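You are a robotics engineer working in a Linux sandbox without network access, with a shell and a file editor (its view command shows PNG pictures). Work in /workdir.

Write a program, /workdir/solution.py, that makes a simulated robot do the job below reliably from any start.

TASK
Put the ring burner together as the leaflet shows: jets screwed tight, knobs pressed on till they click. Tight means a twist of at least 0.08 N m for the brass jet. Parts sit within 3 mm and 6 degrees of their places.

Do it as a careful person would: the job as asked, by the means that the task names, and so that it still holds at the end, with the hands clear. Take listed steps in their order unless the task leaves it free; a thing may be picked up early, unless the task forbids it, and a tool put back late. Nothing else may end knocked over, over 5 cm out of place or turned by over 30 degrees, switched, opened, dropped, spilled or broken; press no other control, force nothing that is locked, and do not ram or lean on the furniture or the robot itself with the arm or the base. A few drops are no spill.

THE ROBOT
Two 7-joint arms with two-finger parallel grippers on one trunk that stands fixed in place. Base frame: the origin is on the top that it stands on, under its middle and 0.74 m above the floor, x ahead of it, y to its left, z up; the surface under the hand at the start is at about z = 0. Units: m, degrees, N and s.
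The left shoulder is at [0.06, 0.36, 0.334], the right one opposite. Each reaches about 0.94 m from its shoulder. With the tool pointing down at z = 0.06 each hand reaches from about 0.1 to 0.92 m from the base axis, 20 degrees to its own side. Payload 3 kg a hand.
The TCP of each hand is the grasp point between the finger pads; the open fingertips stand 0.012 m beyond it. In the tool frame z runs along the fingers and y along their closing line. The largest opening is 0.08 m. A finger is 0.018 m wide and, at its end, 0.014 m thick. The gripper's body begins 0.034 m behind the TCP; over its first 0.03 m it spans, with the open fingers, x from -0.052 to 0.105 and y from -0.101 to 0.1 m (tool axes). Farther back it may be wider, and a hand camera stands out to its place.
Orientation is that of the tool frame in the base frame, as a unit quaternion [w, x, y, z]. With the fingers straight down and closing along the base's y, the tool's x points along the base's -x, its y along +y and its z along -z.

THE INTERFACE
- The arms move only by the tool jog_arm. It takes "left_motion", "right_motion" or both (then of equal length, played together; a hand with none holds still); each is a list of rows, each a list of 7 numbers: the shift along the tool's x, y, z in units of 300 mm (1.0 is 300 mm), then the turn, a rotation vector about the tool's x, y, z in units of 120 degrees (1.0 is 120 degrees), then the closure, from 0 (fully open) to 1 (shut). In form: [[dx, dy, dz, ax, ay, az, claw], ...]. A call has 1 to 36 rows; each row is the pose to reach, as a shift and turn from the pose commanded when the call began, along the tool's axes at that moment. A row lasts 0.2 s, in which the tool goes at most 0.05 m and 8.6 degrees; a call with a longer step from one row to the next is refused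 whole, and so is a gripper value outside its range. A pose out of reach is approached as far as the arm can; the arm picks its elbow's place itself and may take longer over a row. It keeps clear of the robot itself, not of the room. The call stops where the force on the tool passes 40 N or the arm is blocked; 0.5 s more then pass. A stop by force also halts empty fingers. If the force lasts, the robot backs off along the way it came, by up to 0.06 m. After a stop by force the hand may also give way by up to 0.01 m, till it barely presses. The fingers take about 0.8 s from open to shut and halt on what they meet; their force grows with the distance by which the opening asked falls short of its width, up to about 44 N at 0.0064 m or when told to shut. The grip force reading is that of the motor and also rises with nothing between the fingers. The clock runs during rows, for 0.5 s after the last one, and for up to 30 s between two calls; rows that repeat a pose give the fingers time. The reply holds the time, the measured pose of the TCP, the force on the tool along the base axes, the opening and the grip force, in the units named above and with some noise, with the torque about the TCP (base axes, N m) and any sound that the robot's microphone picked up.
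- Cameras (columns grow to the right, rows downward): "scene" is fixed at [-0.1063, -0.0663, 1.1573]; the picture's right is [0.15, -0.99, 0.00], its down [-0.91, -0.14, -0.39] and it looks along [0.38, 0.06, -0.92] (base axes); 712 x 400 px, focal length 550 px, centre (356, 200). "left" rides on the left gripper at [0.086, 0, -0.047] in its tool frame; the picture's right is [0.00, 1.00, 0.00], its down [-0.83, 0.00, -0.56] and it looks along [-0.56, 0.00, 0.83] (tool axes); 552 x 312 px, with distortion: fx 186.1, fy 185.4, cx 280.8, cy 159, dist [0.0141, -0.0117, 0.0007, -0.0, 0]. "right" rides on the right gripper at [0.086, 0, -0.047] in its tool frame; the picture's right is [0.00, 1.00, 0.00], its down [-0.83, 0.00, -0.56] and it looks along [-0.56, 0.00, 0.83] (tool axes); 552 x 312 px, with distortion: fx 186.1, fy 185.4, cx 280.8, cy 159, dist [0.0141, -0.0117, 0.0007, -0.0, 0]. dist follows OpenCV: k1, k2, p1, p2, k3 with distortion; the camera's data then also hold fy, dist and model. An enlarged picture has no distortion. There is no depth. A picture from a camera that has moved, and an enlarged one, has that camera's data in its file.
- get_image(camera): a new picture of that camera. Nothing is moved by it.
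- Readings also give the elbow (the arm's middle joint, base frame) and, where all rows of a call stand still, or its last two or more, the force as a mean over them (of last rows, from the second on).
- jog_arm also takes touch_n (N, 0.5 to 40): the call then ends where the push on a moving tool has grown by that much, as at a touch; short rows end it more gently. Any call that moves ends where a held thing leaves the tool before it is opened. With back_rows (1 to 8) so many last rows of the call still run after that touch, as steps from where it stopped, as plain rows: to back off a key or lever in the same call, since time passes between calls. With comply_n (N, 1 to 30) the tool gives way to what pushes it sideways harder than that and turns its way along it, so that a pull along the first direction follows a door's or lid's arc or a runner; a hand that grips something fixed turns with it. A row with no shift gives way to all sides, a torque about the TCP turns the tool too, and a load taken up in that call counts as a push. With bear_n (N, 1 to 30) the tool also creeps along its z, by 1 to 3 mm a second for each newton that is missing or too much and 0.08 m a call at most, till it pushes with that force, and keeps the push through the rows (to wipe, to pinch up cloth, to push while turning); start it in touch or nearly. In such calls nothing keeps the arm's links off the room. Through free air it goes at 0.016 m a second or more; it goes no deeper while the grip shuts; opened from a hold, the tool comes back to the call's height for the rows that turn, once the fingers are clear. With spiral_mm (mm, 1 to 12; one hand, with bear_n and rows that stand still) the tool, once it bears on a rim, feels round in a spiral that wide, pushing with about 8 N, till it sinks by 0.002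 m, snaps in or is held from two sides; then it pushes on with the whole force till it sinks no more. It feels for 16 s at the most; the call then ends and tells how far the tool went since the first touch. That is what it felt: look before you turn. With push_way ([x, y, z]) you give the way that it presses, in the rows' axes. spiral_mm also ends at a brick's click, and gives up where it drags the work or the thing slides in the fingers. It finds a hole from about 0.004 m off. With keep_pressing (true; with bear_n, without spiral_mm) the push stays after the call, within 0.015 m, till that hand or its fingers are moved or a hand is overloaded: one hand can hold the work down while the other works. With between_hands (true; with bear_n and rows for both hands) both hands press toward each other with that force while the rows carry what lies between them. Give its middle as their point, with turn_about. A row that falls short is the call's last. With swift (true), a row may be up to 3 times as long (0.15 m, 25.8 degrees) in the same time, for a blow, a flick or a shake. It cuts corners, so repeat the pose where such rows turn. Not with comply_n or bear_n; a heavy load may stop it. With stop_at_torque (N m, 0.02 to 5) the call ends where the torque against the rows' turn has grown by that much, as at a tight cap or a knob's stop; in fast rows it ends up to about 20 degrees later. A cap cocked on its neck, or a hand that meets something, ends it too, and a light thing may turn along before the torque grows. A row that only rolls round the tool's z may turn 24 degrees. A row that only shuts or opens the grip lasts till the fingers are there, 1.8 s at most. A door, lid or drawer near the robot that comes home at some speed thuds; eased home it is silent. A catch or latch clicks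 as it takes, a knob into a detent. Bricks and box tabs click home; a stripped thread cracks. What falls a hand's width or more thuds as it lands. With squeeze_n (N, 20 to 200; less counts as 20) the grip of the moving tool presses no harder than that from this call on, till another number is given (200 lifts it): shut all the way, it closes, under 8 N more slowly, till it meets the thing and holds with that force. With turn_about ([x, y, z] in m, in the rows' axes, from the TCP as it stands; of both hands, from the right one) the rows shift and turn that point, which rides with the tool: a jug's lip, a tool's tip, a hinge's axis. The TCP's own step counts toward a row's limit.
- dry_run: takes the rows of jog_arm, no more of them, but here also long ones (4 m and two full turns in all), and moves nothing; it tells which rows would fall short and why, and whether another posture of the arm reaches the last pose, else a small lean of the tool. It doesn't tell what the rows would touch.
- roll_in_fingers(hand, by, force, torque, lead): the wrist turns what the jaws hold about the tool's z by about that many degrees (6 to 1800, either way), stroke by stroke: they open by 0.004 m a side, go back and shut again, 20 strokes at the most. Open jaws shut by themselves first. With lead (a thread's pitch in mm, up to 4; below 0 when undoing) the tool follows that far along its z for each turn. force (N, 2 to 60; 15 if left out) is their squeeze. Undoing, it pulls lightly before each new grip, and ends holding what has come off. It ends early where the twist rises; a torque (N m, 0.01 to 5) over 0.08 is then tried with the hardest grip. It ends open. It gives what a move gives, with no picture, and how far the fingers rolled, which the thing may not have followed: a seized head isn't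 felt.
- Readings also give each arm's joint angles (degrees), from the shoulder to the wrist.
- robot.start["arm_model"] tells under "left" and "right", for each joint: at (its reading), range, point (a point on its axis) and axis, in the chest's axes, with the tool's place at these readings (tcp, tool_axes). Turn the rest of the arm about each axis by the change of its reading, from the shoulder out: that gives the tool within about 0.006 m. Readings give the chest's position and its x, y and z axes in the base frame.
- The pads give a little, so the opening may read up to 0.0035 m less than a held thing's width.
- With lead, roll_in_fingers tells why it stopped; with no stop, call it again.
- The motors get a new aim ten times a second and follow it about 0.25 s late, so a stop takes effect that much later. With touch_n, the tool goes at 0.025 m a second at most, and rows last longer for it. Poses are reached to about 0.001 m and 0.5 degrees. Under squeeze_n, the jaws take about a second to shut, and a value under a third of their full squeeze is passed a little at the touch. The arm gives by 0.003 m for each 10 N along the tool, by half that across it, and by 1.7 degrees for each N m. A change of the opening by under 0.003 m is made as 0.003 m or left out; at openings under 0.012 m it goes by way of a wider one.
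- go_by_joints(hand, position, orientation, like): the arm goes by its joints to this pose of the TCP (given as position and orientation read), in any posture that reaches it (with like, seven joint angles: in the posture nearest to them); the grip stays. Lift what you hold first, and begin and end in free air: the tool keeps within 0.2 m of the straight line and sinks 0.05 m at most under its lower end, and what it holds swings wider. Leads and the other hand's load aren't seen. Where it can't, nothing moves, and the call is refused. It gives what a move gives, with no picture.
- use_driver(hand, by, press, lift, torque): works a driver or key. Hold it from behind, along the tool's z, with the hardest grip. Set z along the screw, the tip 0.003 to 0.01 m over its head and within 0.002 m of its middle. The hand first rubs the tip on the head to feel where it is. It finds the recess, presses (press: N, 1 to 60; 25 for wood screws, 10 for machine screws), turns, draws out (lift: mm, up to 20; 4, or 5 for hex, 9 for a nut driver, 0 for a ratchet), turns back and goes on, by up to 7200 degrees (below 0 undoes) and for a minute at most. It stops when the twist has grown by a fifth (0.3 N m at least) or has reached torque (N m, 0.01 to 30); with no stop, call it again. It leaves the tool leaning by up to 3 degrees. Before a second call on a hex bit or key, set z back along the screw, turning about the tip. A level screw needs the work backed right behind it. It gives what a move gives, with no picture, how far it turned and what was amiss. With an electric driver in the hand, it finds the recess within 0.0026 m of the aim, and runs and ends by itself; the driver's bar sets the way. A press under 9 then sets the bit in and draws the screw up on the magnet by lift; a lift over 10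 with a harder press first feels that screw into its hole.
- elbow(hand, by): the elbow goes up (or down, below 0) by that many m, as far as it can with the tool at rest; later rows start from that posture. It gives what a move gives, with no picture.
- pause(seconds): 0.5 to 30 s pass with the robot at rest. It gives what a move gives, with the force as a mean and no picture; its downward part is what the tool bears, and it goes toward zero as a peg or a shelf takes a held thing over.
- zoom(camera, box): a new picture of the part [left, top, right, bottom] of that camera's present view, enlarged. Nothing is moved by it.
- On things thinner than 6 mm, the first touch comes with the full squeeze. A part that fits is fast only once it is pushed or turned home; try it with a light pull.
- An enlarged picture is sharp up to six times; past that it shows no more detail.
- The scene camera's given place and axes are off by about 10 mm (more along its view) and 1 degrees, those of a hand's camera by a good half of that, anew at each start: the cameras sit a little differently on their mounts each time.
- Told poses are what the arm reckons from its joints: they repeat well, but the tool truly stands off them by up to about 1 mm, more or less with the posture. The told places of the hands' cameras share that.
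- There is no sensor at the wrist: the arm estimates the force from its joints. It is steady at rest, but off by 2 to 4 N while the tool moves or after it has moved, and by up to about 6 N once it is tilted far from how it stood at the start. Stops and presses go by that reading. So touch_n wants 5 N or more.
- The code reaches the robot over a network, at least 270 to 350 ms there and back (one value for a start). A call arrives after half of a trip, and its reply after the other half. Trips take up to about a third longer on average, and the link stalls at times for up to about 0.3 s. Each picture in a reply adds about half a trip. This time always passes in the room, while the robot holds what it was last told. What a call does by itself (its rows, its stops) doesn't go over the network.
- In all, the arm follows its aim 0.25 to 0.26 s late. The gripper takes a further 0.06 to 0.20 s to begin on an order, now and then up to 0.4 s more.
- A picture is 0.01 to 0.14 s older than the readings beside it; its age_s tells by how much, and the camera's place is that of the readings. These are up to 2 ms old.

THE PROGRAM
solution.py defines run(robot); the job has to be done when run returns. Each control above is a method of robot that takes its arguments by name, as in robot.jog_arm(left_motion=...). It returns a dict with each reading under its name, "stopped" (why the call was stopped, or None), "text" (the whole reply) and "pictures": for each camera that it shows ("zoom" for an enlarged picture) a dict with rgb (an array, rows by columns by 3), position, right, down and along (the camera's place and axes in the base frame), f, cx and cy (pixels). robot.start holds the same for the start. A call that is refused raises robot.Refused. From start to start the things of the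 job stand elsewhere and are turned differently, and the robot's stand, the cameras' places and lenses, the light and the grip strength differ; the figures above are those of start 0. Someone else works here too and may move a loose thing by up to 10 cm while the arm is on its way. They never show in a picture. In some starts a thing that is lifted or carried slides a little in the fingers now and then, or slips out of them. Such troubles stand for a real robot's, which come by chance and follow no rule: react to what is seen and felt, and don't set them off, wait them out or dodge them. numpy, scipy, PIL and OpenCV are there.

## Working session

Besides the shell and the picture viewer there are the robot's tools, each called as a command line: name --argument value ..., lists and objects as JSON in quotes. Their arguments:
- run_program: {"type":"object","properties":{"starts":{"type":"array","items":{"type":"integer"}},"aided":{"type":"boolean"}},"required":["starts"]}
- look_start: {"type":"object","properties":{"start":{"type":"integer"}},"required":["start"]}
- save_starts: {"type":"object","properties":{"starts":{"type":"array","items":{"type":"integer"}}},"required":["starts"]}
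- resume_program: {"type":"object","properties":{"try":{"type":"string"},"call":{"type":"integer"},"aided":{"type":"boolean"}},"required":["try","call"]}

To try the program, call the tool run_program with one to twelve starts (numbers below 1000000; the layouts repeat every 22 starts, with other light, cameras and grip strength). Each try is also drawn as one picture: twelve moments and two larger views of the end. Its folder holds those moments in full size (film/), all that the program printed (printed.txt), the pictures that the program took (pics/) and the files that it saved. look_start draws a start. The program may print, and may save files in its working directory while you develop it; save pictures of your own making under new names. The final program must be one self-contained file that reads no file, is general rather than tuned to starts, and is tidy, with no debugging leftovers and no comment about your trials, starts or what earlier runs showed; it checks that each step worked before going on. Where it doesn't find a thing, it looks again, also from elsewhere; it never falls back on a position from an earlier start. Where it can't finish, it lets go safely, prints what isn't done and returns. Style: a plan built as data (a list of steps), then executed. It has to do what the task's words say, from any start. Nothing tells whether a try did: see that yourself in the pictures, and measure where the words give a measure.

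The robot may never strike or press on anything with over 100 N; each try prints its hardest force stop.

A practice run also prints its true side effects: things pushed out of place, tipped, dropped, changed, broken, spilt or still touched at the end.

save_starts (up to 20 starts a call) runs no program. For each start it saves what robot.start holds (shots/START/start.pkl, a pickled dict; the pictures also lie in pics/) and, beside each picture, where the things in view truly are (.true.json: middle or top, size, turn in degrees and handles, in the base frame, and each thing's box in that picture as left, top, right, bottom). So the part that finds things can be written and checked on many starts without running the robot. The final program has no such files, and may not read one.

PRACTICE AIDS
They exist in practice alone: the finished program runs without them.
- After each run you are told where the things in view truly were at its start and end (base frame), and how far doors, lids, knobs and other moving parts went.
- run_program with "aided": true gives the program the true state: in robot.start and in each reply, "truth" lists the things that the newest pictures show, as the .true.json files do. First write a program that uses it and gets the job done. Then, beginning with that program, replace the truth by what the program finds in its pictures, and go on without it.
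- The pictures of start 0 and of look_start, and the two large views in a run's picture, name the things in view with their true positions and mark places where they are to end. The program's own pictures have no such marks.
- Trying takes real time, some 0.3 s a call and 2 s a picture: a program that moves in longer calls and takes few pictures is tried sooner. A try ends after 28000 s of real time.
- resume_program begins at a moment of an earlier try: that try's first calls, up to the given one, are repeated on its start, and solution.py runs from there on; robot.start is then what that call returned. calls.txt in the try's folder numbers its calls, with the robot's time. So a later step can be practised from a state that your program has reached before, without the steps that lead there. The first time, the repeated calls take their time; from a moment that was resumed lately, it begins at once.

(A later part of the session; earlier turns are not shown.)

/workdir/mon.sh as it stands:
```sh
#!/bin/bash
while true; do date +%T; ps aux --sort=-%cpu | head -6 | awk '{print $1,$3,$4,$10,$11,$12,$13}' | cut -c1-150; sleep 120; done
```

run_program --starts '[22,23,24,25,26,27,28,29,30,31,32]' --aided true

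```text
start 22: the program ran to its end; ended at 2052 s after 968 calls; force stops 0; side effects: none; picture: runs/018_start22/film.png
truly, at the start (base frame, m): burner frame middle [0.362, -0.035, 0.041], turned -90.0 degrees; mixing tube middle [0.205, 0.256, 0.027], turned -107.0 degrees; copper air collar middle [0.201, 0.4, 0.016], turned 0.0 degrees; mixing tube middle [0.143, 0.118, 0.032], turned 143.0 degrees; copper air collar middle [0.266, 0.278, 0.019], turned -71.0 degrees; mixing tube middle [0.142, -0.047, 0.032], turned -132.0 degrees; copper air collar middle [0.293, 0.411, 0.017], turned 157.0 degrees; burner ring middle [0.504, 0.364, 0.019], turned -54.0 degrees; centre burner cup middle [0.205, 0.2, 0.019], turned 161.0 degrees; brass flame ring middle [0.521, -0.396, 0.018], turned -88.0 degrees; brass flame cap middle [0.396, 0.175, 0.019], turned 54.0 degrees; pan support middle [0.269, -0.3, 0.056], turned 0.0 degrees; pan support middle [0.269, -0.348, 0.056], turned 0.0 degrees; pan support middle [0.269, -0.396, 0.056], turned 0.0 degrees; pan support middle [0.269, -0.444, 0.056], turned 0.0 degrees; brass jet middle [0.39, -0.22, 0.022], turned -90.0 degrees
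truly, at the end (base frame, m): burner frame middle [0.362, -0.035, 0.041], turned -90.0 degrees; mixing tube middle [0.38, 0.032, 0.062], turned -164.0 degrees; copper air collar middle [0.38, 0.032, 0.043], turned -49.0 degrees; copper air collar middle [0.381, -0.036, 0.043], turned -102.0 degrees; burner ring middle [0.379, -0.036, 0.094], turned -90.0 degrees; centre burner cup middle [0.381, -0.035, 0.094], turned 116.0 degrees; brass flame ring middle [0.379, -0.036, 0.105], turned -27.0 degrees; brass flame cap middle [0.382, -0.034, 0.106], turned 7.0 degrees; pan support middle [0.315, -0.1, 0.091], turned -135.0 degrees; pan support middle [0.316, 0.029, 0.091], turned 135.0 degrees; pan support middle [0.445, -0.099, 0.091], turned -45.0 degrees; pan support middle [0.445, 0.03, 0.091], turned 45.0 degrees; brass jet middle [0.38, 0.033, 0.05], turned 176.0 degrees; red valve knob middle [0.237, -0.069, 0.057], turned 119.0 degrees; red valve knob middle [0.237, -0.001, 0.057], turned 138.0 degrees; white work board middle [0.36, -0.035, 0.016], turned -90.0 degrees
The middle jet is in place.
The right jet needs another go: the jet slipped out of the fingers.
The right jet is in place.
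The left jet is in place.
The middle tube is in place.
The right tube is in place.
The left tube needs another go: go_by_joints was refused: it found no way there; nothing moved.
The left tube is in place.
The middle collar is in place.
The right collar needs another go: the collar slipped out of the fingers.
The right collar is in place.
The left collar is in place.
The cup is in place.
The burner ring is in place.
The flame ring is in place.
The flame cap needs another go: the flame cap slipped out of the fingers.
The flame cap is in place.
The pan support 1 is in place.
The pan support 2 is in place.
The pan support 3 is in place.
The pan support 4 needs another go: the fingers can't get at that pan support.
The pan support 4 needs another go: the fingers can't get at a pan support.
The pan support 4 is in place.
The right knob is in place.
The left knob is in place.
The burner is put together.
real 3116 cpu 407 sim 2052 calls 968

start 23: the program ran to its end; ended at 3454 s after 1665 calls; force stops 0; side effects: none; picture: runs/018_start23/film.png
truly, at the start (base frame, m): burner frame middle [0.362, -0.135, 0.041], turned -90.0 degrees; mixing tube middle [0.154, 0.209, 0.032], turned 74.0 degrees; copper air collar middle [0.259, 0.25, 0.019], turned 86.0 degrees; mixing tube middle [0.22, 0.04, 0.042], turned -83.0 degrees; copper air collar middle [0.126, 0.026, 0.009], turned -132.0 degrees; mixing tube middle [0.235, 0.167, 0.042], turned 172.0 degrees; copper air collar middle [0.148, 0.124, 0.009], turned -68.0 degrees; burner ring middle [0.452, 0.304, 0.019], turned -89.0 degrees; centre burner cup middle [0.305, 0.093, 0.019], turned -94.0 degrees; brass flame ring middle [0.503, -0.501, 0.018], turned -64.0 degrees; brass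 flame cap middle [0.49, 0.055, 0.019], turned -90.0 degrees; pan support middle [0.27, -0.4, 0.056], turned 0.0 degrees; pan support middle [0.27, -0.448, 0.056], turned 0.0 degrees; pan support middle [0.27, -0.496, 0.056], turned 0.0 degrees; pan support middle [0.27, -0.544, 0.056], turned 0.0 degrees; brass jet middle [0.371, -0.297, 0.019], turned -124.0 degrees
truly, at the end (base frame, m): burner frame middle [0.362, -0.135, 0.041], turned -90.0 degrees; burner ring middle [0.381, -0.136, 0.094], turned -90.0 degrees; brass flame ring middle [0.381, -0.137, 0.105], turned -20.0 degrees; brass flame cap middle [0.381, -0.137, 0.106], turned -90.0 degrees; pan support middle [0.316, -0.2, 0.091], turned -135.0 degrees; pan support middle [0.445, -0.2, 0.091], turned -45.0 degrees; pan support middle [0.343, -0.391, 0.021], turned -60.0 degrees; brass jet middle [0.38, -0.203, 0.05], turned -15.0 degrees; brass jet middle [0.38, -0.135, 0.05], turned -54.0 degrees; brass jet middle [0.38, -0.067, 0.05], turned 82.0 degrees; red valve knob middle [0.237, -0.101, 0.057], turned -139.0 degrees; red valve knob middle [0.237, -0.169, 0.057], turned 166.0 degrees; white work board middle [0.36, -0.135, 0.016], turned -90.0 degrees; burner leaflet middle [0.633, -0.135, 0.133], turned -90.0 degrees
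The middle jet is in place.
The right jet is in place.
The left jet is in place.
The middle tube is in place.
The right tube is in place.
The left tube is in place.
The middle collar is in place.
The right collar is in place.
The left collar is in place.
The cup needs another go: the cup slipped out of the fingers.
The cup is in place.
The burner ring is in place.
The flame ring is in place.
The flame cap is in place.
The pan support 1 is in place.
The pan support 2 needs another go: the pan support slipped out of the fingers.
The pan support 2 is in place.
The pan support 3 is in place.
The pan support 4 needs another go: no pan support was found.
The pan support 4 needs another go: no pan support was found.
The pan support 4 needs another go: no pan support was found.
The pan support 4 needs another go: no pan support was found.
The pan support 4 needs another go: no pan support was found.
The pan support 4 needs another go: no pan support was found.
The pan support 4 needs another go: no pan support was found.
The pan support 4 needs another go: no pan support was found.
GIVEN UP pan support 4 the pan support 4 could not be fitted
The right knob is in place.
The left knob needs another go: the fingers did not get round the knob.
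The left knob needs another go: the fingers did not get round the knob.
The left knob is in place.
Not done: pan support 4.
real 4975 cpu 1128 sim 3453 calls 1665

start 24: the program ran to its end; ended at 2930 s after 1407 calls; force stops 0; side effects: none; picture: runs/018_start24/film.png
truly, at the start (base frame, m): burner frame middle [0.362, -0.235, 0.041], turned -90.0 degrees; mixing tube middle [0.153, 0.111, 0.032], turned -179.0 degrees; copper air collar middle [0.237, 0.219, 0.015], turned 3.0 degrees; mixing tube middle [0.213, 0.0, 0.042], turned -69.0 degrees; copper air collar middle [0.142, 0.005, 0.009], turned -133.0 degrees; mixing tube middle [0.166, -0.077, 0.032], turned 35.0 degrees; copper air collar middle [0.177, -0.247, 0.015], turned -6.0 degrees; burner ring middle [0.495, 0.115, 0.019], turned -2.0 degrees; centre burner cup middle [0.311, -0.049, 0.019], turned -86.0 degrees; brass flame ring middle [0.44, -0.61, 0.018], turned -105.0 degrees; brass flame cap middle [0.49, -0.045, 0.019], turned -90.0 degrees; pan support middle [0.27, -0.5, 0.056], turned 0.0 degrees; pan support middle [0.27, -0.548, 0.056], turned 0.0 degrees; pan support middle [0.27, -0.596, 0.056], turned 0.0 degrees; pan support middle [0.27, -0.644, 0.056], turned 0.0 degrees; brass jet middle [0.39, -0.42, 0.022], turned -90.0 degrees
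truly, at the end (base frame, m): burner frame middle [0.362, -0.235, 0.041], turned -90.0 degrees; burner ring middle [0.38, -0.236, 0.094], turned -90.0 degrees; brass flame ring middle [0.381, -0.236, 0.105], turned 0.0 degrees; brass flame cap middle [0.38, -0.236, 0.106], turned -75.0 degrees; pan support middle [0.444, -0.17, 0.091], turned 45.0 degrees; pan support middle [0.445, -0.299, 0.091], turned -45.0 degrees; brass jet middle [0.38, -0.235, 0.05], turned -27.0 degrees; brass jet middle [0.38, -0.303, 0.05], turned 23.0 degrees; red valve knob middle [0.237, -0.27, 0.057], turned -81.0 degrees; red valve knob middle [0.237, -0.202, 0.057], turned -126.0 degrees; white work board middle [0.36, -0.235, 0.016], turned -90.0 degrees; burner leaflet middle [0.633, -0.235, 0.133], turned -90.0 degrees
The middle jet is in place.
The right jet is in place.
The left jet is in place.
The middle tube is in place.
The right tube is in place.
The left tube is in place.
The middle collar needs another go: go_by_joints was refused: it found no way there; nothing moved.
The middle collar needs another go: go_by_joints was refused: it found no way there; nothing moved.
The middle collar is in place.
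The right collar is in place.
The left collar is in place.
The cup is in place.
The burner ring is in place.
The flame ring is in place.
The flame cap is in place.
The pan support 1 is in place.
The pan support 2 is in place.
The pan support 3 is in place.
The pan support 4 is in place.
The right knob needs another go: the knob can't be got into a grip that seats it.
The right knob needs another go: the knob can't be got into a grip that seats it.
The right knob needs another go: the knob can't be got into a grip that seats it.
The right knob needs another go: the knob can't be got into a grip that seats it.
The right knob needs another go: the knob can't be got into a grip that seats it.
The right knob is in place.
The left knob is in place.
The burner is put together.
real 4241 cpu 384 sim 2930 calls 1407

start 25: the program ran to its end; ended at 1686 s after 775 calls; force stops 0; side effects: none; picture: runs/018_start25/film.png
truly, at the start (base frame, m): burner frame middle [0.361, -0.135, 0.041], turned -90.0 degrees; mixing tube middle [0.301, 0.154, 0.042], turned 97.0 degrees; copper air collar middle [0.134, 0.154, 0.009], turned -112.0 degrees; mixing tube middle [0.129, 0.009, 0.032], turned 120.0 degrees; copper air collar middle [0.32, 0.271, 0.019], turned 97.0 degrees; mixing tube middle [0.142, 0.235, 0.032], turned 33.0 degrees; copper air collar middle [0.218, 0.297, 0.019], turned 81.0 degrees; burner ring middle [0.456, 0.247, 0.019], turned 4.0 degrees; centre burner cup middle [0.295, 0.055, 0.019], turned -90.0 degrees; brass flame ring middle [0.495, -0.546, 0.017], turned 18.0 degrees; brass flame cap middle [0.392, 0.053, 0.019], turned -180.0 degrees; pan support middle [0.269, -0.4, 0.056], turned 0.0 degrees; pan support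 middle [0.269, -0.448, 0.056], turned 0.0 degrees; pan support middle [0.269, -0.496, 0.056], turned 0.0 degrees; pan support middle [0.269, -0.544, 0.056], turned 0.0 degrees; brass jet middle [0.327, -0.349, 0.018], turned 68.0 degrees
truly, at the end (base frame, m): burner frame middle [0.362, -0.135, 0.041], turned -90.0 degrees; burner ring middle [0.381, -0.134, 0.094], turned 90.0 degrees; brass flame ring middle [0.38, -0.135, 0.105], turned 126.0 degrees; brass jet middle [0.38, -0.203, 0.05], turned 119.0 degrees; red valve knob middle [0.237, -0.101, 0.057], turned -163.0 degrees; red valve knob middle [0.237, -0.169, 0.057], turned 8.0 degrees; white work board middle [0.36, -0.135, 0.016], turned -90.0 degrees; burner leaflet middle [0.633, -0.135, 0.133], turned -90.0 degrees
The middle jet is in place.
The right jet is in place.
The left jet is in place.
The middle tube is in place.
The right tube is in place.
The left tube is in place.
The middle collar is in place.
The right collar is in place.
The left collar needs another go: go_by_joints was refused: it found no way there; nothing moved.
The left collar needs another go: go_by_joints was refused: it found no way there; nothing moved.
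The left collar needs another go: go_by_joints was refused: it found no way there; nothing moved.
The left collar is in place.
The cup is in place.
The burner ring is in place.
The flame ring is in place.
The flame cap is in place.
The pan support 1 is in place.
The pan support 2 is in place.
The pan support 3 is in place.
The pan support 4 is in place.
The right knob is in place.
The left knob is in place.
The burner is put together.
real 2675 cpu 229 sim 1686 calls 775

start 26: the program ran to its end; ended at 1994 s after 910 calls; force stops 0; side effects: none; picture: runs/018_start26/film.png
truly, at the start (base frame, m): burner frame middle [0.362, -0.235, 0.041], turned -90.0 degrees; mixing tube middle [0.15, 0.169, 0.032], turned -83.0 degrees; copper air collar middle [0.287, 0.069, 0.019], turned 9.0 degrees; mixing tube middle [0.228, -0.021, 0.042], turned 179.0 degrees; copper air collar middle [0.237, 0.19, 0.019], turned 93.0 degrees; mixing tube middle [0.147, -0.23, 0.032], turned 23.0 degrees; copper air collar middle [0.143, -0.037, 0.009], turned -176.0 degrees; burner ring middle [0.483, 0.132, 0.019], turned 10.0 degrees; centre burner cup middle [0.195, 0.089, 0.019], turned -145.0 degrees; brass flame ring middle [0.488, -0.592, 0.018], turned -156.0 degrees; brass flame cap middle [0.48, -0.039, 0.019], turned 20.0 degrees; pan support middle [0.27, -0.5, 0.056], turned 0.0 degrees; pan support middle [0.27, -0.548, 0.056], turned 0.0 degrees; pan support middle [0.27, -0.596, 0.056], turned 0.0 degrees; pan support middle [0.27, -0.644, 0.056], turned 0.0 degrees; brass jet middle [0.363, -0.384, 0.019], turned -23.0 degrees
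truly, at the end (base frame, m): burner frame middle [0.362, -0.235, 0.041], turned -90.0 degrees; burner ring middle [0.38, -0.237, 0.094], turned -90.0 degrees; brass flame ring middle [0.38, -0.237, 0.105], turned -66.0 degrees; brass flame cap middle [0.38, -0.235, 0.106], turned 5.0 degrees; pan support middle [0.445, -0.171, 0.091], turned 45.0 degrees; pan support middle [0.445, -0.3, 0.091], turned -45.0 degrees; brass jet middle [0.38, -0.303, 0.05], turned -16.0 degrees; red valve knob middle [0.237, -0.269, 0.057], turned -76.0 degrees; red valve knob middle [0.237, -0.201, 0.057], turned -84.0 degrees; white work board middle [0.36, -0.235, 0.016], turned -90.0 degrees; burner leaflet middle [0.633, -0.235, 0.133], turned -90.0 degrees
The middle jet is in place.
The right jet is in place.
The left jet needs another go: the jet slipped out of the fingers.
The left jet needs another go: the jet slipped out of the fingers.
The left jet is in place.
The middle tube is in place.
The right tube is in place.
The left tube is in place.
The middle collar is in place.
The right collar is in place.
The left collar is in place.
The cup is in place.
The burner ring is in place.
The flame ring is in place.
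The flame cap is in place.
The pan support 1 needs another go: the fingers can't get at that pan support.
The pan support 1 is in place.
The pan support 2 is in place.
The pan support 3 is in place.
The pan support 4 needs another go: the fingers can't get at a pan support.
The pan support 4 is in place.
The right knob is in place.
The left knob is in place.
The burner is put together.
real 3077 cpu 394 sim 1994 calls 910

start 27: the program ran to its end; ended at 1611 s after 734 calls; force stops 0; side effects: none; picture: runs/018_start27/film.png
truly, at the start (base frame, m): burner frame middle [0.362, -0.135, 0.041], turned -90.0 degrees; mixing tube middle [0.21, 0.246, 0.042], turned -176.0 degrees; copper air collar middle [0.142, 0.091, 0.009], turned 41.0 degrees; mixing tube middle [0.298, 0.182, 0.042], turned -90.0 degrees; copper air collar middle [0.282, 0.111, 0.019], turned 82.0 degrees; mixing tube middle [0.138, -0.07, 0.019], turned -88.0 degrees; copper air collar middle [0.139, 0.229, 0.009], turned -85.0 degrees; burner ring middle [0.435, 0.262, 0.019], turned -95.0 degrees; centre burner cup middle [0.168, -0.003, 0.015], turned 173.0 degrees; brass flame ring middle [0.489, -0.53, 0.018], turned -133.0 degrees; brass flame cap middle [0.361, 0.077, 0.019], turned 11.0 degrees; pan support middle [0.27, -0.4, 0.056], turned 0.0 degrees; pan support middle [0.27, -0.448, 0.056], turned 0.0 degrees; pan support middle [0.27, -0.496, 0.056], turned 0.0 degrees; pan support middle [0.27, -0.544, 0.056], turned 0.0 degrees; brass jet middle [0.504, -0.356, 0.018], turned 165.0 degrees
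truly, at the end (base frame, m): burner frame middle [0.362, -0.135, 0.041], turned -90.0 degrees; burner ring middle [0.38, -0.135, 0.094], turned 91.0 degrees; brass flame ring middle [0.381, -0.134, 0.105], turned -73.0 degrees; pan support middle [0.315, -0.2, 0.091], turned -135.0 degrees; pan support middle [0.445, -0.07, 0.091], turned 45.0 degrees; pan support middle [0.445, -0.2, 0.091], turned -45.0 degrees; brass jet middle [0.38, -0.135, 0.05], turned 74.0 degrees; brass jet middle [0.38, -0.203, 0.05], turned 68.0 degrees; red valve knob middle [0.237, -0.101, 0.057], turned 70.0 degrees; red valve knob middle [0.237, -0.169, 0.057], turned 77.0 degrees; white work board middle [0.36, -0.135, 0.016], turned -90.0 degrees; burner leaflet middle [0.633, -0.135, 0.133], turned -90.0 degrees
The middle jet is in place.
The right jet is in place.
The left jet is in place.
The middle tube is in place.
The right tube is in place.
The left tube is in place.
The middle collar is in place.
The right collar is in place.
The left collar is in place.
The cup is in place.
The burner ring is in place.
The flame ring is in place.
The flame cap is in place.
The pan support 1 is in place.
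The pan support 2 is in place.
The pan support 3 is in place.
The pan support 4 is in place.
The right knob is in place.
The left knob is in place.
The burner is put together.
real 2587 cpu 188 sim 1611 calls 734

start 28: the program ran to its end; ended at 1647 s after 788 calls; force stops 0; side effects: none; picture: runs/018_start28/film.png
truly, at the start (base frame, m): burner frame middle [0.361, -0.035, 0.041], turned -90.0 degrees; mixing tube middle [0.202, 0.289, 0.042], turned -114.0 degrees; copper air collar middle [0.298, 0.375, 0.019], turned -81.0 degrees; mixing tube middle [0.149, 0.183, 0.019], turned -124.0 degrees; copper air collar middle [0.125, 0.146, 0.009], turned -88.0 degrees; mixing tube middle [0.284, 0.268, 0.042], turned 153.0 degrees; copper air collar middle [0.131, -0.007, 0.009], turned 156.0 degrees; burner ring middle [0.518, 0.335, 0.019], turned -110.0 degrees; centre burner cup middle [0.295, 0.155, 0.019], turned -90.0 degrees; brass flame ring middle [0.476, -0.432, 0.018], turned -104.0 degrees; brass flame cap middle [0.49, 0.155, 0.019], turned -90.0 degrees; pan support middle [0.269, -0.3, 0.056], turned 0.0 degrees; pan support middle [0.269, -0.348, 0.056], turned 0.0 degrees; pan support middle [0.269, -0.396, 0.056], turned 0.0 degrees; pan support middle [0.269, -0.444, 0.056], turned 0.0 degrees; brass jet middle [0.485, -0.255, 0.018], turned 176.0 degrees
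truly, at the end (base frame, m): burner frame middle [0.362, -0.035, 0.041], turned -90.0 degrees; copper air collar middle [0.38, -0.036, 0.043], turned -148.0 degrees; burner ring middle [0.38, -0.035, 0.094], turned 91.0 degrees; centre burner cup middle [0.38, -0.034, 0.094], turned -119.0 degrees; brass flame ring middle [0.38, -0.035, 0.105], turned -43.0 degrees; brass flame cap middle [0.38, -0.033, 0.106], turned -15.0 degrees; pan support middle [0.315, -0.1, 0.091], turned -135.0 degrees; pan support middle [0.316, 0.03, 0.091], turned 135.0 degrees; pan support middle [0.445, -0.1, 0.091], turned -45.0 degrees; pan support middle [0.445, 0.03, 0.091], turned 45.0 degrees; brass jet middle [0.38, -0.103, 0.05], turned -33.0 degrees; brass jet middle [0.366, -0.244, 0.018], turned 117.0 degrees; brass jet middle [0.38, -0.035, 0.05], turned -31.0 degrees; red valve knob middle [0.237, -0.001, 0.057], turned 127.0 degrees; red valve knob middle [0.237, -0.069, 0.057], turned -140.0 degrees; white work board middle [0.36, -0.035, 0.016], turned -90.0 degrees
The middle jet is in place.
The right jet is in place.
The left jet needs another go: the fingers did not get round the jet.
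The left jet needs another go: the fingers did not get round the jet.
The left jet needs another go: the fingers did not get round the jet.
The left jet needs another go: the fingers did not get round the jet.
The left jet needs another go: the fingers did not get round the jet.
The left jet needs another go: the fingers did not get round the jet.
The left jet needs another go: the fingers did not get round the jet.
The left jet needs another go: the fingers did not get round the jet.
GIVEN UP left jet the left jet could not be fitted
The middle tube is in place.
The right tube needs another go: go_by_joints was refused: it found no way there; nothing moved.
The right tube needs another go: go_by_joints was refused: it found no way there; nothing moved.
The right tube is in place.
The left tube is in place.
The middle collar is in place.
The right collar is in place.
The left collar is in place.
The cup is in place.
The burner ring is in place.
The flame ring is in place.
The flame cap is in place.
The pan support 1 is in place.
The pan support 2 is in place.
The pan support 3 is in place.
The pan support 4 needs another go: the pan support is not seen the same way twice.
The pan support 4 is in place.
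The right knob is in place.
The left knob is in place.
Not done: left jet.
real 2549 cpu 226 sim 1646 calls 788

start 29: the program ran to its end; ended at 1580 s after 742 calls; force stops 1, the hardest at 41 N; side effects: none; picture: runs/018_start29/film.png
truly, at the start (base frame, m): burner frame middle [0.362, -0.135, 0.041], turned -90.0 degrees; mixing tube middle [0.298, 0.26, 0.042], turned -90.0 degrees; copper air collar middle [0.202, 0.298, 0.017], turned 131.0 degrees; mixing tube middle [0.297, 0.033, 0.042], turned 8.0 degrees; copper air collar middle [0.261, 0.154, 0.019], turned 42.0 degrees; mixing tube middle [0.134, 0.166, 0.032], turned -117.0 degrees; copper air collar middle [0.129, -0.071, 0.009], turned -111.0 degrees; burner ring middle [0.48, 0.202, 0.019], turned 93.0 degrees; centre burner cup middle [0.142, 0.077, 0.009], turned 106.0 degrees; brass flame ring middle [0.417, -0.573, 0.018], turned -172.0 degrees; brass flame cap middle [0.429, 0.056, 0.019], turned 159.0 degrees; pan support middle [0.27, -0.4, 0.056], turned 0.0 degrees; pan support middle [0.27, -0.448, 0.056], turned 0.0 degrees; pan support middle [0.27, -0.496, 0.056], turned 0.0 degrees; pan support middle [0.27, -0.544, 0.056], turned 0.0 degrees; brass jet middle [0.489, -0.36, 0.018], turned -154.0 degrees
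truly, at the end (base frame, m): burner frame middle [0.362, -0.135, 0.041], turned -90.0 degrees; burner ring middle [0.381, -0.135, 0.094], turned -90.0 degrees; brass flame ring middle [0.382, -0.135, 0.105], turned -111.0 degrees; brass flame cap middle [0.382, -0.135, 0.106], turned 130.0 degrees; pan support middle [0.445, -0.07, 0.091], turned 45.0 degrees; pan support middle [0.446, -0.2, 0.091], turned -45.0 degrees; brass jet middle [0.381, -0.203, 0.05], turned 171.0 degrees; brass jet middle [0.38, -0.135, 0.05], turned -1.0 degrees; red valve knob middle [0.237, -0.102, 0.057], turned -64.0 degrees; red valve knob middle [0.237, -0.17, 0.057], turned -69.0 degrees; white work board middle [0.36, -0.135, 0.016], turned -90.0 degrees; burner leaflet middle [0.633, -0.135, 0.133], turned -90.0 degrees
The middle jet is in place.
The right jet is in place.
The left jet is in place.
The middle tube is in place.
The right tube is in place.
The left tube is in place.
The middle collar is in place.
The right collar is in place.
The left collar is in place.
The cup is in place.
The burner ring is in place.
The flame ring is in place.
The flame cap is in place.
The pan support 1 is in place.
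The pan support 2 is in place.
The pan support 3 is in place.
The pan support 4 is in place.
The right knob needs another go: the right knob did not click.
The right knob is in place.
The left knob is in place.
The burner is put together.
real 2573 cpu 204 sim 1580 calls 742

start 30: the program ran to its end; ended at 2600 s after 1287 calls; force stops 0; side effects: none; picture: runs/018_start30/film.png
truly, at the start (base frame, m): burner frame middle [0.362, -0.135, 0.041], turned -90.0 degrees; copper air collar middle [0.316, 0.176, 0.019], turned -55.0 degrees; mixing tube middle [0.243, 0.195, 0.042], turned -131.0 degrees; copper air collar middle [0.171, -0.067, 0.014], turned -7.0 degrees; mixing tube middle [0.16, 0.135, 0.032], turned 106.0 degrees; copper air collar middle [0.152, 0.047, 0.009], turned 23.0 degrees; burner ring middle [0.523, 0.213, 0.019], turned -3.0 degrees; centre burner cup middle [0.25, 0.086, 0.019], turned -39.0 degrees; brass flame ring middle [0.429, -0.587, 0.017], turned -8.0 degrees; brass flame cap middle [0.49, 0.055, 0.019], turned -90.0 degrees; pan support middle [0.27, -0.4, 0.056], turned 0.0 degrees; pan support middle [0.27, -0.448, 0.056], turned 0.0 degrees; pan support middle [0.27, -0.496, 0.056], turned 0.0 degrees; pan support middle [0.27, -0.544, 0.056], turned 0.0 degrees; brass jet middle [0.442, -0.298, 0.018], turned 138.0 degrees; brass jet middle [0.333, -0.332, 0.018], turned -17.0 degrees
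truly, at the end (base frame, m): burner frame middle [0.361, -0.135, 0.041], turned -90.0 degrees; burner ring middle [0.379, -0.135, 0.094], turned -90.0 degrees; brass flame ring middle [0.378, -0.136, 0.105], turned 67.0 degrees; brass flame cap middle [0.381, -0.135, 0.106], turned -30.0 degrees; pan support middle [0.445, -0.2, 0.091], turned -45.0 degrees; pan support middle [0.444, -0.07, 0.091], turned 45.0 degrees; pan support middle [0.316, -0.2, 0.091], turned -135.0 degrees; brass jet middle [0.38, -0.203, 0.05], turned -24.0 degrees; red valve knob middle [0.237, -0.101, 0.057], turned -66.0 degrees; red valve knob middle [0.237, -0.169, 0.057], turned -143.0 degrees; white work board middle [0.36, -0.135, 0.016], turned -90.0 degrees; burner leaflet middle [0.633, -0.135, 0.133], turned -90.0 degrees
The middle jet is in place.
The right jet is in place.
The left jet is in place.
The middle tube is in place.
The right tube is in place.
The left tube is in place.
The middle collar is in place.
The right collar is in place.
The left collar is in place.
The cup is in place.
The burner ring is in place.
The flame ring is in place.
The flame cap is in place.
The pan support 1 is in place.
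The pan support 2 is in place.
The pan support 3 is in place.
The pan support 4 is in place.
The right knob is in place.
The left knob needs another go: the knob can't be got into a grip that seats it.
The left knob needs another go: the knob can't be got into a grip that seats it.
The left knob needs another go: the knob can't be got into a grip that seats it.
The left knob needs another go: the knob can't be got into a grip that seats it.
The left knob is in place.
The burner is put together.
real 3895 cpu 353 sim 2600 calls 1287

start 31: the program ran to its end; ended at 1602 s after 732 calls; force stops 0; side effects: none; picture: runs/018_start31/film.png
truly, at the start (base frame, m): burner frame middle [0.361, -0.035, 0.041], turned -90.0 degrees; mixing tube middle [0.263, 0.374, 0.042], turned -55.0 degrees; copper air collar middle [0.187, 0.395, 0.015], turned 130.0 degrees; mixing tube middle [0.139, 0.188, 0.019], turned 97.0 degrees; copper air collar middle [0.277, 0.268, 0.019], turned -91.0 degrees; mixing tube middle [0.261, 0.189, 0.042], turned 93.0 degrees; copper air collar middle [0.148, -0.038, 0.009], turned 137.0 degrees; burner ring middle [0.478, 0.342, 0.019], turned 12.0 degrees; centre burner cup middle [0.154, 0.057, 0.009], turned -105.0 degrees; brass flame ring middle [0.499, -0.379, 0.018], turned 96.0 degrees; brass flame cap middle [0.413, 0.16, 0.019], turned -165.0 degrees; pan support middle [0.269, -0.3, 0.056], turned 0.0 degrees; pan support middle [0.269, -0.348, 0.056], turned 0.0 degrees; pan support middle [0.269, -0.396, 0.056], turned 0.0 degrees; pan support middle [0.269, -0.444, 0.056], turned 0.0 degrees; brass jet middle [0.394, -0.204, 0.018], turned -119.0 degrees
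truly, at the end (base frame, m): burner frame middle [0.362, -0.035, 0.041], turned -90.0 degrees; burner ring middle [0.38, -0.032, 0.078], turned -90.0 degrees; brass flame ring middle [0.38, -0.028, 0.089], turned 132.0 degrees; brass flame cap middle [0.38, -0.032, 0.106], turned -150.0 degrees; pan support middle [0.315, 0.03, 0.091], turned 135.0 degrees; pan support middle [0.445, -0.1, 0.091], turned -45.0 degrees; pan support middle [0.444, 0.029, 0.091], turned 45.0 degrees; brass jet middle [0.38, 0.033, 0.05], turned 107.0 degrees; red valve knob middle [0.237, -0.001, 0.057], turned 43.0 degrees; white work board middle [0.36, -0.035, 0.016], turned -90.0 degrees; burner leaflet middle [0.633, -0.035, 0.133], turned -90.0 degrees
The middle jet is in place.
The right jet is in place.
The left jet is in place.
The middle tube is in place.
The right tube is in place.
The left tube needs another go: the left arm did not arrive (out of reach).
The left tube needs another go: the left arm did not arrive (out of reach).
The left tube needs another go: the left arm did not arrive (out of reach).
The left tube needs another go: the left arm did not arrive (out of reach).
The left tube needs another go: the left arm did not arrive (out of reach).
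The left tube needs another go: the left arm did not arrive (out of reach).
The left tube needs another go: the left arm did not arrive (out of reach).
The left tube needs another go: the left arm did not arrive (out of reach).
GIVEN UP left tube the left tube could not be fitted
The middle collar is in place.
The right collar is in place.
The left collar is in place.
The cup is in place.
The burner ring is in place.
The flame ring is in place.
The flame cap is in place.
The pan support 1 is in place.
The pan support 2 is in place.
The pan support 3 is in place.
The pan support 4 is in place.
The right knob is in place.
The left knob is in place.
Not done: left tube.
real 2509 cpu 207 sim 1601 calls 732

start 32: the program ran to its end; ended at 1733 s after 796 calls; force stops 1, the hardest at 41 N; side effects: none; picture: runs/018_start32/film.png
truly, at the start (base frame, m): burner frame middle [0.362, -0.235, 0.041], turned -90.0 degrees; mixing tube middle [0.198, 0.027, 0.042], turned -171.0 degrees; copper air collar middle [0.3, 0.184, 0.019], turned 157.0 degrees; mixing tube middle [0.255, 0.098, 0.042], turned 81.0 degrees; copper air collar middle [0.2, -0.065, 0.019], turned -110.0 degrees; burner ring middle [0.496, 0.135, 0.019], turned 113.0 degrees; centre burner cup middle [0.295, -0.045, 0.019], turned -90.0 degrees; brass flame ring middle [0.504, -0.61, 0.018], turned 35.0 degrees; brass flame cap middle [0.433, -0.058, 0.019], turned -170.0 degrees; pan support middle [0.27, -0.5, 0.056], turned 0.0 degrees; pan support middle [0.27, -0.548, 0.056], turned 0.0 degrees; pan support middle [0.27, -0.596, 0.056], turned 0.0 degrees; pan support middle [0.27, -0.644, 0.056], turned 0.0 degrees; brass jet middle [0.478, -0.459, 0.019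], turned -63.0 degrees; brass jet middle [0.405, -0.435, 0.019], turned -2.0 degrees; brass jet middle [0.346, -0.397, 0.019], turned 48.0 degrees
truly, at the end (base frame, m): burner frame middle [0.362, -0.235, 0.041], turned -90.0 degrees; mixing tube middle [0.381, -0.304, 0.062], turned 96.0 degrees; copper air collar middle [0.38, -0.236, 0.043], turned 127.0 degrees; mixing tube middle [0.38, -0.168, 0.062], turned -168.0 degrees; copper air collar middle [0.381, -0.304, 0.043], turned -15.0 degrees; burner ring middle [0.381, -0.237, 0.094], turned 90.0 degrees; centre burner cup middle [0.38, -0.237, 0.094], turned -89.0 degrees; brass flame ring middle [0.38, -0.237, 0.105], turned 125.0 degrees; brass flame cap middle [0.38, -0.238, 0.106], turned -154.0 degrees; pan support middle [0.316, -0.171, 0.091], turned 135.0 degrees; pan support middle [0.316, -0.3, 0.091], turned -135.0 degrees; brass jet middle [0.381, -0.303, 0.05], turned -27.0 degrees; brass jet middle [0.38, -0.235, 0.05], turned 59.0 degrees; brass jet middle [0.38, -0.167, 0.05], turned 47.0 degrees; red valve knob middle [0.237, -0.27, 0.057], turned 122.0 degrees; red valve knob middle [0.237, -0.202, 0.057], turned 90.0 degrees
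The middle jet is in place.
The right jet is in place.
The left jet is in place.
The middle tube is in place.
The right tube is in place.
The left tube is in place.
The middle collar is in place.
The right collar is in place.
The left collar is in place.
The cup is in place.
The burner ring is in place.
The flame ring needs another go: the flame ring does not sit right.
The flame ring is in place.
The flame cap is in place.
The pan support 1 is in place.
The pan support 2 is in place.
The pan support 3 is in place.
The pan support 4 is in place.
The right knob is in place.
The left knob needs another go: the left knob did not click.
The left knob is in place.
The burner is put together.
real 2961 cpu 222 sim 1733 calls 796
```

```bash
cd /workdir && pkill mon.sh; awk '{print $2}' tmp/mon.txt | sort -n | tail -1; cat > sec <<'E'
#!/bin/bash
# sec run start "step name" [maxlines] [skip]: log of a step
W=${W:-170} ./lg $1 $2 | awk -v n="$3" '/> fit_part/{on=index($0,n)} on' | tail -n +${5:-1} | head -${4:-60}
E
chmod +x sec; ./sec 018 28 "left jet" 62
```

```text
2407
156 457.1 > fit_part left jet
156 457.1 = plan right cost 33.6 final (356.0 -232.4 25.4) tilt -20 gap 51 q [81, 8, -47, 159, 149, 5, -140]
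157 462.3 . jog_ l 4 (378.7 -102.7 182.2) t1 F [-1, 0, 0] g25.7 
158 464.6 . go_b l (504.3 127.3 204.2) t11 F [0, -1, -1] g25.7 q4,5,26,133,-17,48,-121 off1 
159 467.3 . go_b l (542.2 545.2 299.8) t11 F [0, 0, -2] g25.7 q0,-5,-18,130,-16,52,-61 off8 
160 470.0 . go_b l (251.9 838.8 292.6) t3 F [0, 0, 0] g25.7 q13,-17,-79,128,-17,56,1 off1 
161 471.3 . jog_ r 1 (251.7 -838.5 291.8) t2 F [-1, 0, 1] g50.9 
162 474.5 . go_b r (587.0 -534.3 314.5) t50 F [1, -1, 0] g50.9 q41,-13,-59,139,70,19,-77 off1 
163 477.5 . go_b r (367.8 -228.6 184.1) t20 F [1, 0, 1] g50.9 q73,-11,-42,151,152,-20,-151 off4 
164 480.2 . jog_ r 9 (337.1 -241.1 82.2) t18 F [4, 1, 17] g50.9 
165 480.2 = spot (373.1 -239.4 18.8) t88.4 no truth near
165 480.2 > grasp
166 482.4 . jog_ r 1 (336.7 -241.5 81.1) t17 F [4, 0, 25] g50.9 
168 484.2 . jog_ r 12 {'touch_n': 10} (333.3 -242.6 80.1) t16 F [-3, 1, 6] g50.9 stopped in row 2 (right hand): the force on the tool changed by as much as was asked; the
169 485.2 . jog_ r 1 (333.5 -242.4 80.5) t16 F [-3, 1, 6] g50.9 
170 486.3 . jog_ r 1 (334.4 -242.2 82.7) t17 F [-7, 0, 20] g50.9 
170 486.3 ! the fingers did not get round the jet
170 486.3 ! the fingers did not get round the jet
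170 486.3 > fit_part left jet
170 486.3 = plan left cost 32.7 final (353.8 -232.8 26.4) tilt -18 gap 51 q [-69, 41, 0, 98, 26, 46, -114]
171 489.7 . jog_ r 6 (308.2 -257.3 178.4) t20 F [1, 0, 1] g50.9 
172 492.8 . go_b r (557.7 -512.4 306.3) t50 F [2, -1, 0] g50.9 q31,-17,-48,145,70,19,-76 off1 
173 496.6 . go_b r (252.8 -838.0 292.4) t2 F [1, -1, 0] g50.9 q13,-17,-79,128,-17,56,1 off1 
174 498.1 . jog_ l 1 (251.9 838.7 292.5) t3 F [0, 0, 0] g50.6 
175 500.8 . go_b l (566.1 231.0 337.1) t6 F [-1, 0, 0] g50.6 q41,-6,-25,125,-10,59,52 off3 
176 503.3 . go_b l (337.4 -241.1 184.2) t19 F [0, 0, -2] g50.6 q70,30,0,98,-22,56,109 off2 
177 505.7 . jog_ l 8 (336.5 -242.8 82.9) t17 F [-3, 1, 6] g50.6 
178 505.7 = spot (374.8 -239.8 19.1) t88.5 no truth near
178 505.7 = plan left cost 29.5 final (355.4 -233.5 25.1) tilt -19 gap 51 q [-68, 41, 0, 98, 26, 46, -114]
179 505.7 = spot (374.8 -239.8 19.0) t88.5 no truth near
179 505.7 > grasp
180 511.2 . jog_ l 1 (338.2 -243.6 82.6) t17 F [-8, 3, 18] g50.6 
182 513.1 . jog_ l 13 {'touch_n': 10} (338.7 -244.5 80.7) t15 F [-1, 0, -2] g50.6 stopped in row 3 (left hand): the force on the tool changed by as much as was asked; the
183 514.1 . jog_ l 1 (338.3 -244.4 80.8) t16 F [-1, 0, -2] g50.6 
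184 515.4 . jog_ l 2 (337.9 -244.3 83.6) t17 F [-4, 1, 10] g50.6 
184 515.4 ! the fingers did not get round the jet
184 515.4 ! the fingers did not get round the jet
184 515.4 > fit_part left jet
184 515.4 = plan left cost 35.5 final (355.4 -233.5 25.0) tilt -18 gap 51 q [-68, 41, 0, 98, 26, 46, -114]
185 515.4 = spot (374.6 -240.1 19.1) t88.3 no truth near
185 515.4 > grasp
186 519.5 . jog_ l 1 (337.9 -243.5 82.5) t17 F [-8, 1, 18] g50.6 
188 521.4 . jog_ l 13 {'touch_n': 10} (338.7 -244.6 80.5) t15 F [0, 0, -1] g50.6 stopped in row 3 (left hand): the force on the tool changed by as much as was asked; the 
189 522.5 . jog_ l 1 (337.9 -245.0 80.7) t16 F [-1, 0, 0] g50.6 
190 523.7 . jog_ l 2 (337.4 -244.6 83.7) t17 F [-4, -1, 9] g50.6 
190 523.7 ! the fingers did not get round the jet
190 523.7 ! the fingers did not get round the jet
190 523.7 > fit_part left jet
190 523.7 = plan right cost 38.0 final (355.2 -233.7 25.1) tilt -18 gap 51 q [72, 7, -37, 158, 144, 3, -135]
191 527.0 . jog_ l 6 (336.9 -243.8 178.3) t19 F [1, 0, -1] g50.6 
192 529.7 . go_b l (559.6 159.7 216.3) t18 F [1, 0, -2] g50.6 q54,9,-28,127,-18,48,48 off3 
193 532.2 . go_b l (250.4 838.7 292.0) t3 F [0, 0, -1] g50.6 q13,-17,-79,128,-18,56,1 off2 
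194 535.9 . go_b r (579.3 -500.9 303.9) t48 F [2, -1, 0] g50.9 q45,-17,-60,142,61,17,-67 off1 
195 538.9 . go_b r (339.1 -242.1 184.1) t18 F [2, -1, 1] g50.9 q81,-20,-44,158,136,-24,-132 off3 
196 541.6 . jog_ r 9 (336.0 -242.7 80.5) t17 F [-3, 0, 12] g50.9 
197 541.6 = spot (372.9 -239.3 18.8) t88.4 no truth near
197 541.6 > grasp
198 543.9 . jog_ r 1 (336.7 -242.0 81.0) t17 F [-8, -1, 23] g50.9 
200 545.6 . jog_ r 12 {'touch_n': 10} (335.5 -242.5 78.8) t15 F [-3, 0, 4] g50.9 stopped in row 3 (right hand): the force on the tool changed by as much as was asked; the
201 546.7 . jog_ r 1 (336.8 -242.6 79.7) t16 F [-2, 0, 3] g50.9 
202 548.0 . jog_ r 2 (336.2 -241.9 81.8) t17 F [-6, -1, 14] g50.9 
202 548.0 ! the fingers did not get round the jet
```

```bash
cd /workdir && W=260 ./sec 018 31 "left tube" 50
```

```text
285 748.5 > fit_part left tube
285 748.5 = plan right cost 116.7 final (155.2 191.6 24.4) tilt 44 gap 46 q [49, 44, 20, 101, 24, 66, 41]
286 756.1 . jog_ r 3 (380.1 -102.7 182.2) t1 F [1, 0, 0] g42.6 
287 757.7 . jog_ r 1 (380.2 -102.7 182.0) t0 F [1, 0, 0] g45.4 
288 761.1 . go_b r (191.8 198.7 185.3) t44 F [-1, -2, 2] g45.4 q48,31,21,102,26,76,45 off0 
289 764.0 . jog_ r 10 (192.0 198.5 64.4) t43 F [0, -1, 1] g45.4 
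290 764.0 = spot (170.3 194.9 25.2) t91.7 err (0.4 1.7 5.2) true tilt 94
290 764.0 > grasp
291 766.5 . jog_ r 1 (193.2 199.2 69.1) t43 F [-1, -1, 0] g45.4 
293 770.1 . jog_ r 12 {'touch_n': 10} (155.6 191.8 28.8) t43 F [-1, 0, 1] g45.4 
294 772.1 . jog_ r 1 (156.1 192.5 29.7) t43 F [-2, 0, 4] g35.2 
295 774.1 . jog_ r 6 (155.8 192.4 64.5) t43 F [-2, -1, 0] g35.2 
295 774.1 > bring left tube
295 774.1 > set_down
296 774.1 = held (-16.2 0.4 -2.4) [40.8 0. 40.2] err (-1.9 -0.2 -0.5) true tilt 91
297 780.9 . jog_ r 13 (277.4 179.8 71.5) t45 F [-2, -1, 1] g35.2 
298 780.9 = held (-16.1 0.6 -2.8) [40.8 0.1 40.2] err (-1.5 0.4 -0.7) true tilt 90
299 784.4 . jog_ r 6 {'touch_n': 10} (278.2 179.7 44.5) t45 F [-2, -1, 1] g35.2 
300 786.0 . jog_ r 4 {'touch_n': 10} (278.3 179.9 41.5) t45 F [-1, 0, 0] g35.2 
300 786.0 > let_go
301 787.3 . jog_ r 1 (278.3 179.7 41.4) t45 F [-1, 0, 2] g48.3 
302 788.9 . jog_ r 4 (293.8 179.4 56.9) t45 F [-1, -1, 1] g48.3 
303 790.8 . jog_ r 5 (294.0 179.7 98.9) t45 F [-1, -1, 0] g48.3 
304 790.8 = spot (290.2 179.0 31.9) t93.9 err (-1.0 -0.6 0.8) true tilt 94
304 790.8 = plan left cost 23.2 final (245.3 181.0 36.3) tilt 64 gap 46 q [-11, -88, -121, 160, 118, -28, -65]
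305 795.0 . jog_ r 5 (293.4 179.3 184.9) t45 F [-1, 0, 1] g48.3 
306 798.3 . go_b r (512.9 -362.0 196.0) t18 F [1, 0, 1] g48.3 q27,5,-26,132,1,61,15 off1 
307 800.9 . go_b r (251.3 -837.8 292.9) t3 F [1, 1, 1] g48.3 q10,-15,-76,128,-15,56,-1 off2 
308 802.2 . jog_ l 1 (251.8 838.7 292.7) t3 F [-2, 1, -2] g46.1 
309 805.7 . go_b l (415.5 312.4 496.9) t81 F [-2, 0, -5] g46.1 q-6,-65,4,165,-102,6,26 off2 
310 809.2 . go_b l (220.4 151.7 195.3) t64 F [-1, 0, -6] g46.1 q8,-83,88,164,-136,-28,49 off1 
311 811.4 . jog_ l 11 (206.0 170.2 114.7) t64 F [-2, 0, -3] g46.1 left hand out of reach, approached as far as the arm can: row 7 (row 7: the arm would meet the robot's body; short by 0.016 m and 0.0 degrees)
311 811.4 ! the left arm did not arrive (out of reach)
311 811.4 < cpu fit_part 10
311 811.4 > fit_part left tube
311 811.4 = plan left cost 27.4 final (245.3 181.0 36.3) tilt 64 gap 46 q [-11, -88, -121, 160, 118, -28, -65]
312 814.1 . jog_ l 5 (205.7 170.9 195.8) t64 F [-1, 2, -5] g46.1 
313 815.5 . go_b l (220.3 151.0 195.6) t64 F [-3, 0, -5] g46.1 q8,-82,88,164,-137,-28,49 off0 
314 817.9 . jog_ l 11 (205.8 170.6 115.1) t64 F [-1, 1, -3] g46.1 left hand out of reach, approached as far as the arm can: row 7 (row 7: the arm would meet the robot's body; short by 0.016 m and 0.0 degrees)
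314 817.9 ! the left arm did not arrive (out of reach)
314 817.9 > fit_part left tube
314 817.9 = plan left cost 33.4 final (245.3 181.0 36.3) tilt 64 gap 46 q [-11, -88, -121, 160, 118, -28, -65]
315 820.7 . jog_ l 5 (205.7 170.7 194.9) t64 F [0, 2, -6] g46.1 
316 822.0 . go_b l (220.2 151.6 196.1) t64 F [-3, 2, -3] g46.1 q8,-82,88,164,-137,-28,49 off0 
317 824.2 . jog_ l 11 (206.0 170.3 115.0) t64 F [-3, -1, -4] g46.1 left hand out of reach, approached as far as the arm can: row 7 (row 7: the arm would meet the robot's body; short by 0.016 m and 0.0 degrees)
317 824.2 ! the left arm did not arrive (out of reach)
317 824.2 > fit_part left tube
317 824.2 = plan left cost 39.4 final (245.3 181.0 36.3) tilt 64 gap 46 q [-11, -88, -121, 160, 118, -28, -65]
318 827.2 . jog_ l 5 (205.6 170.9 195.1) t64 F [-2, 1, -4] g46.1 
319 828.5 . go_b l (220.9 151.2 195.3) t64 F [-4, 1, -5] g46.1 q8,-82,88,164,-137,-28,49 off0 
```

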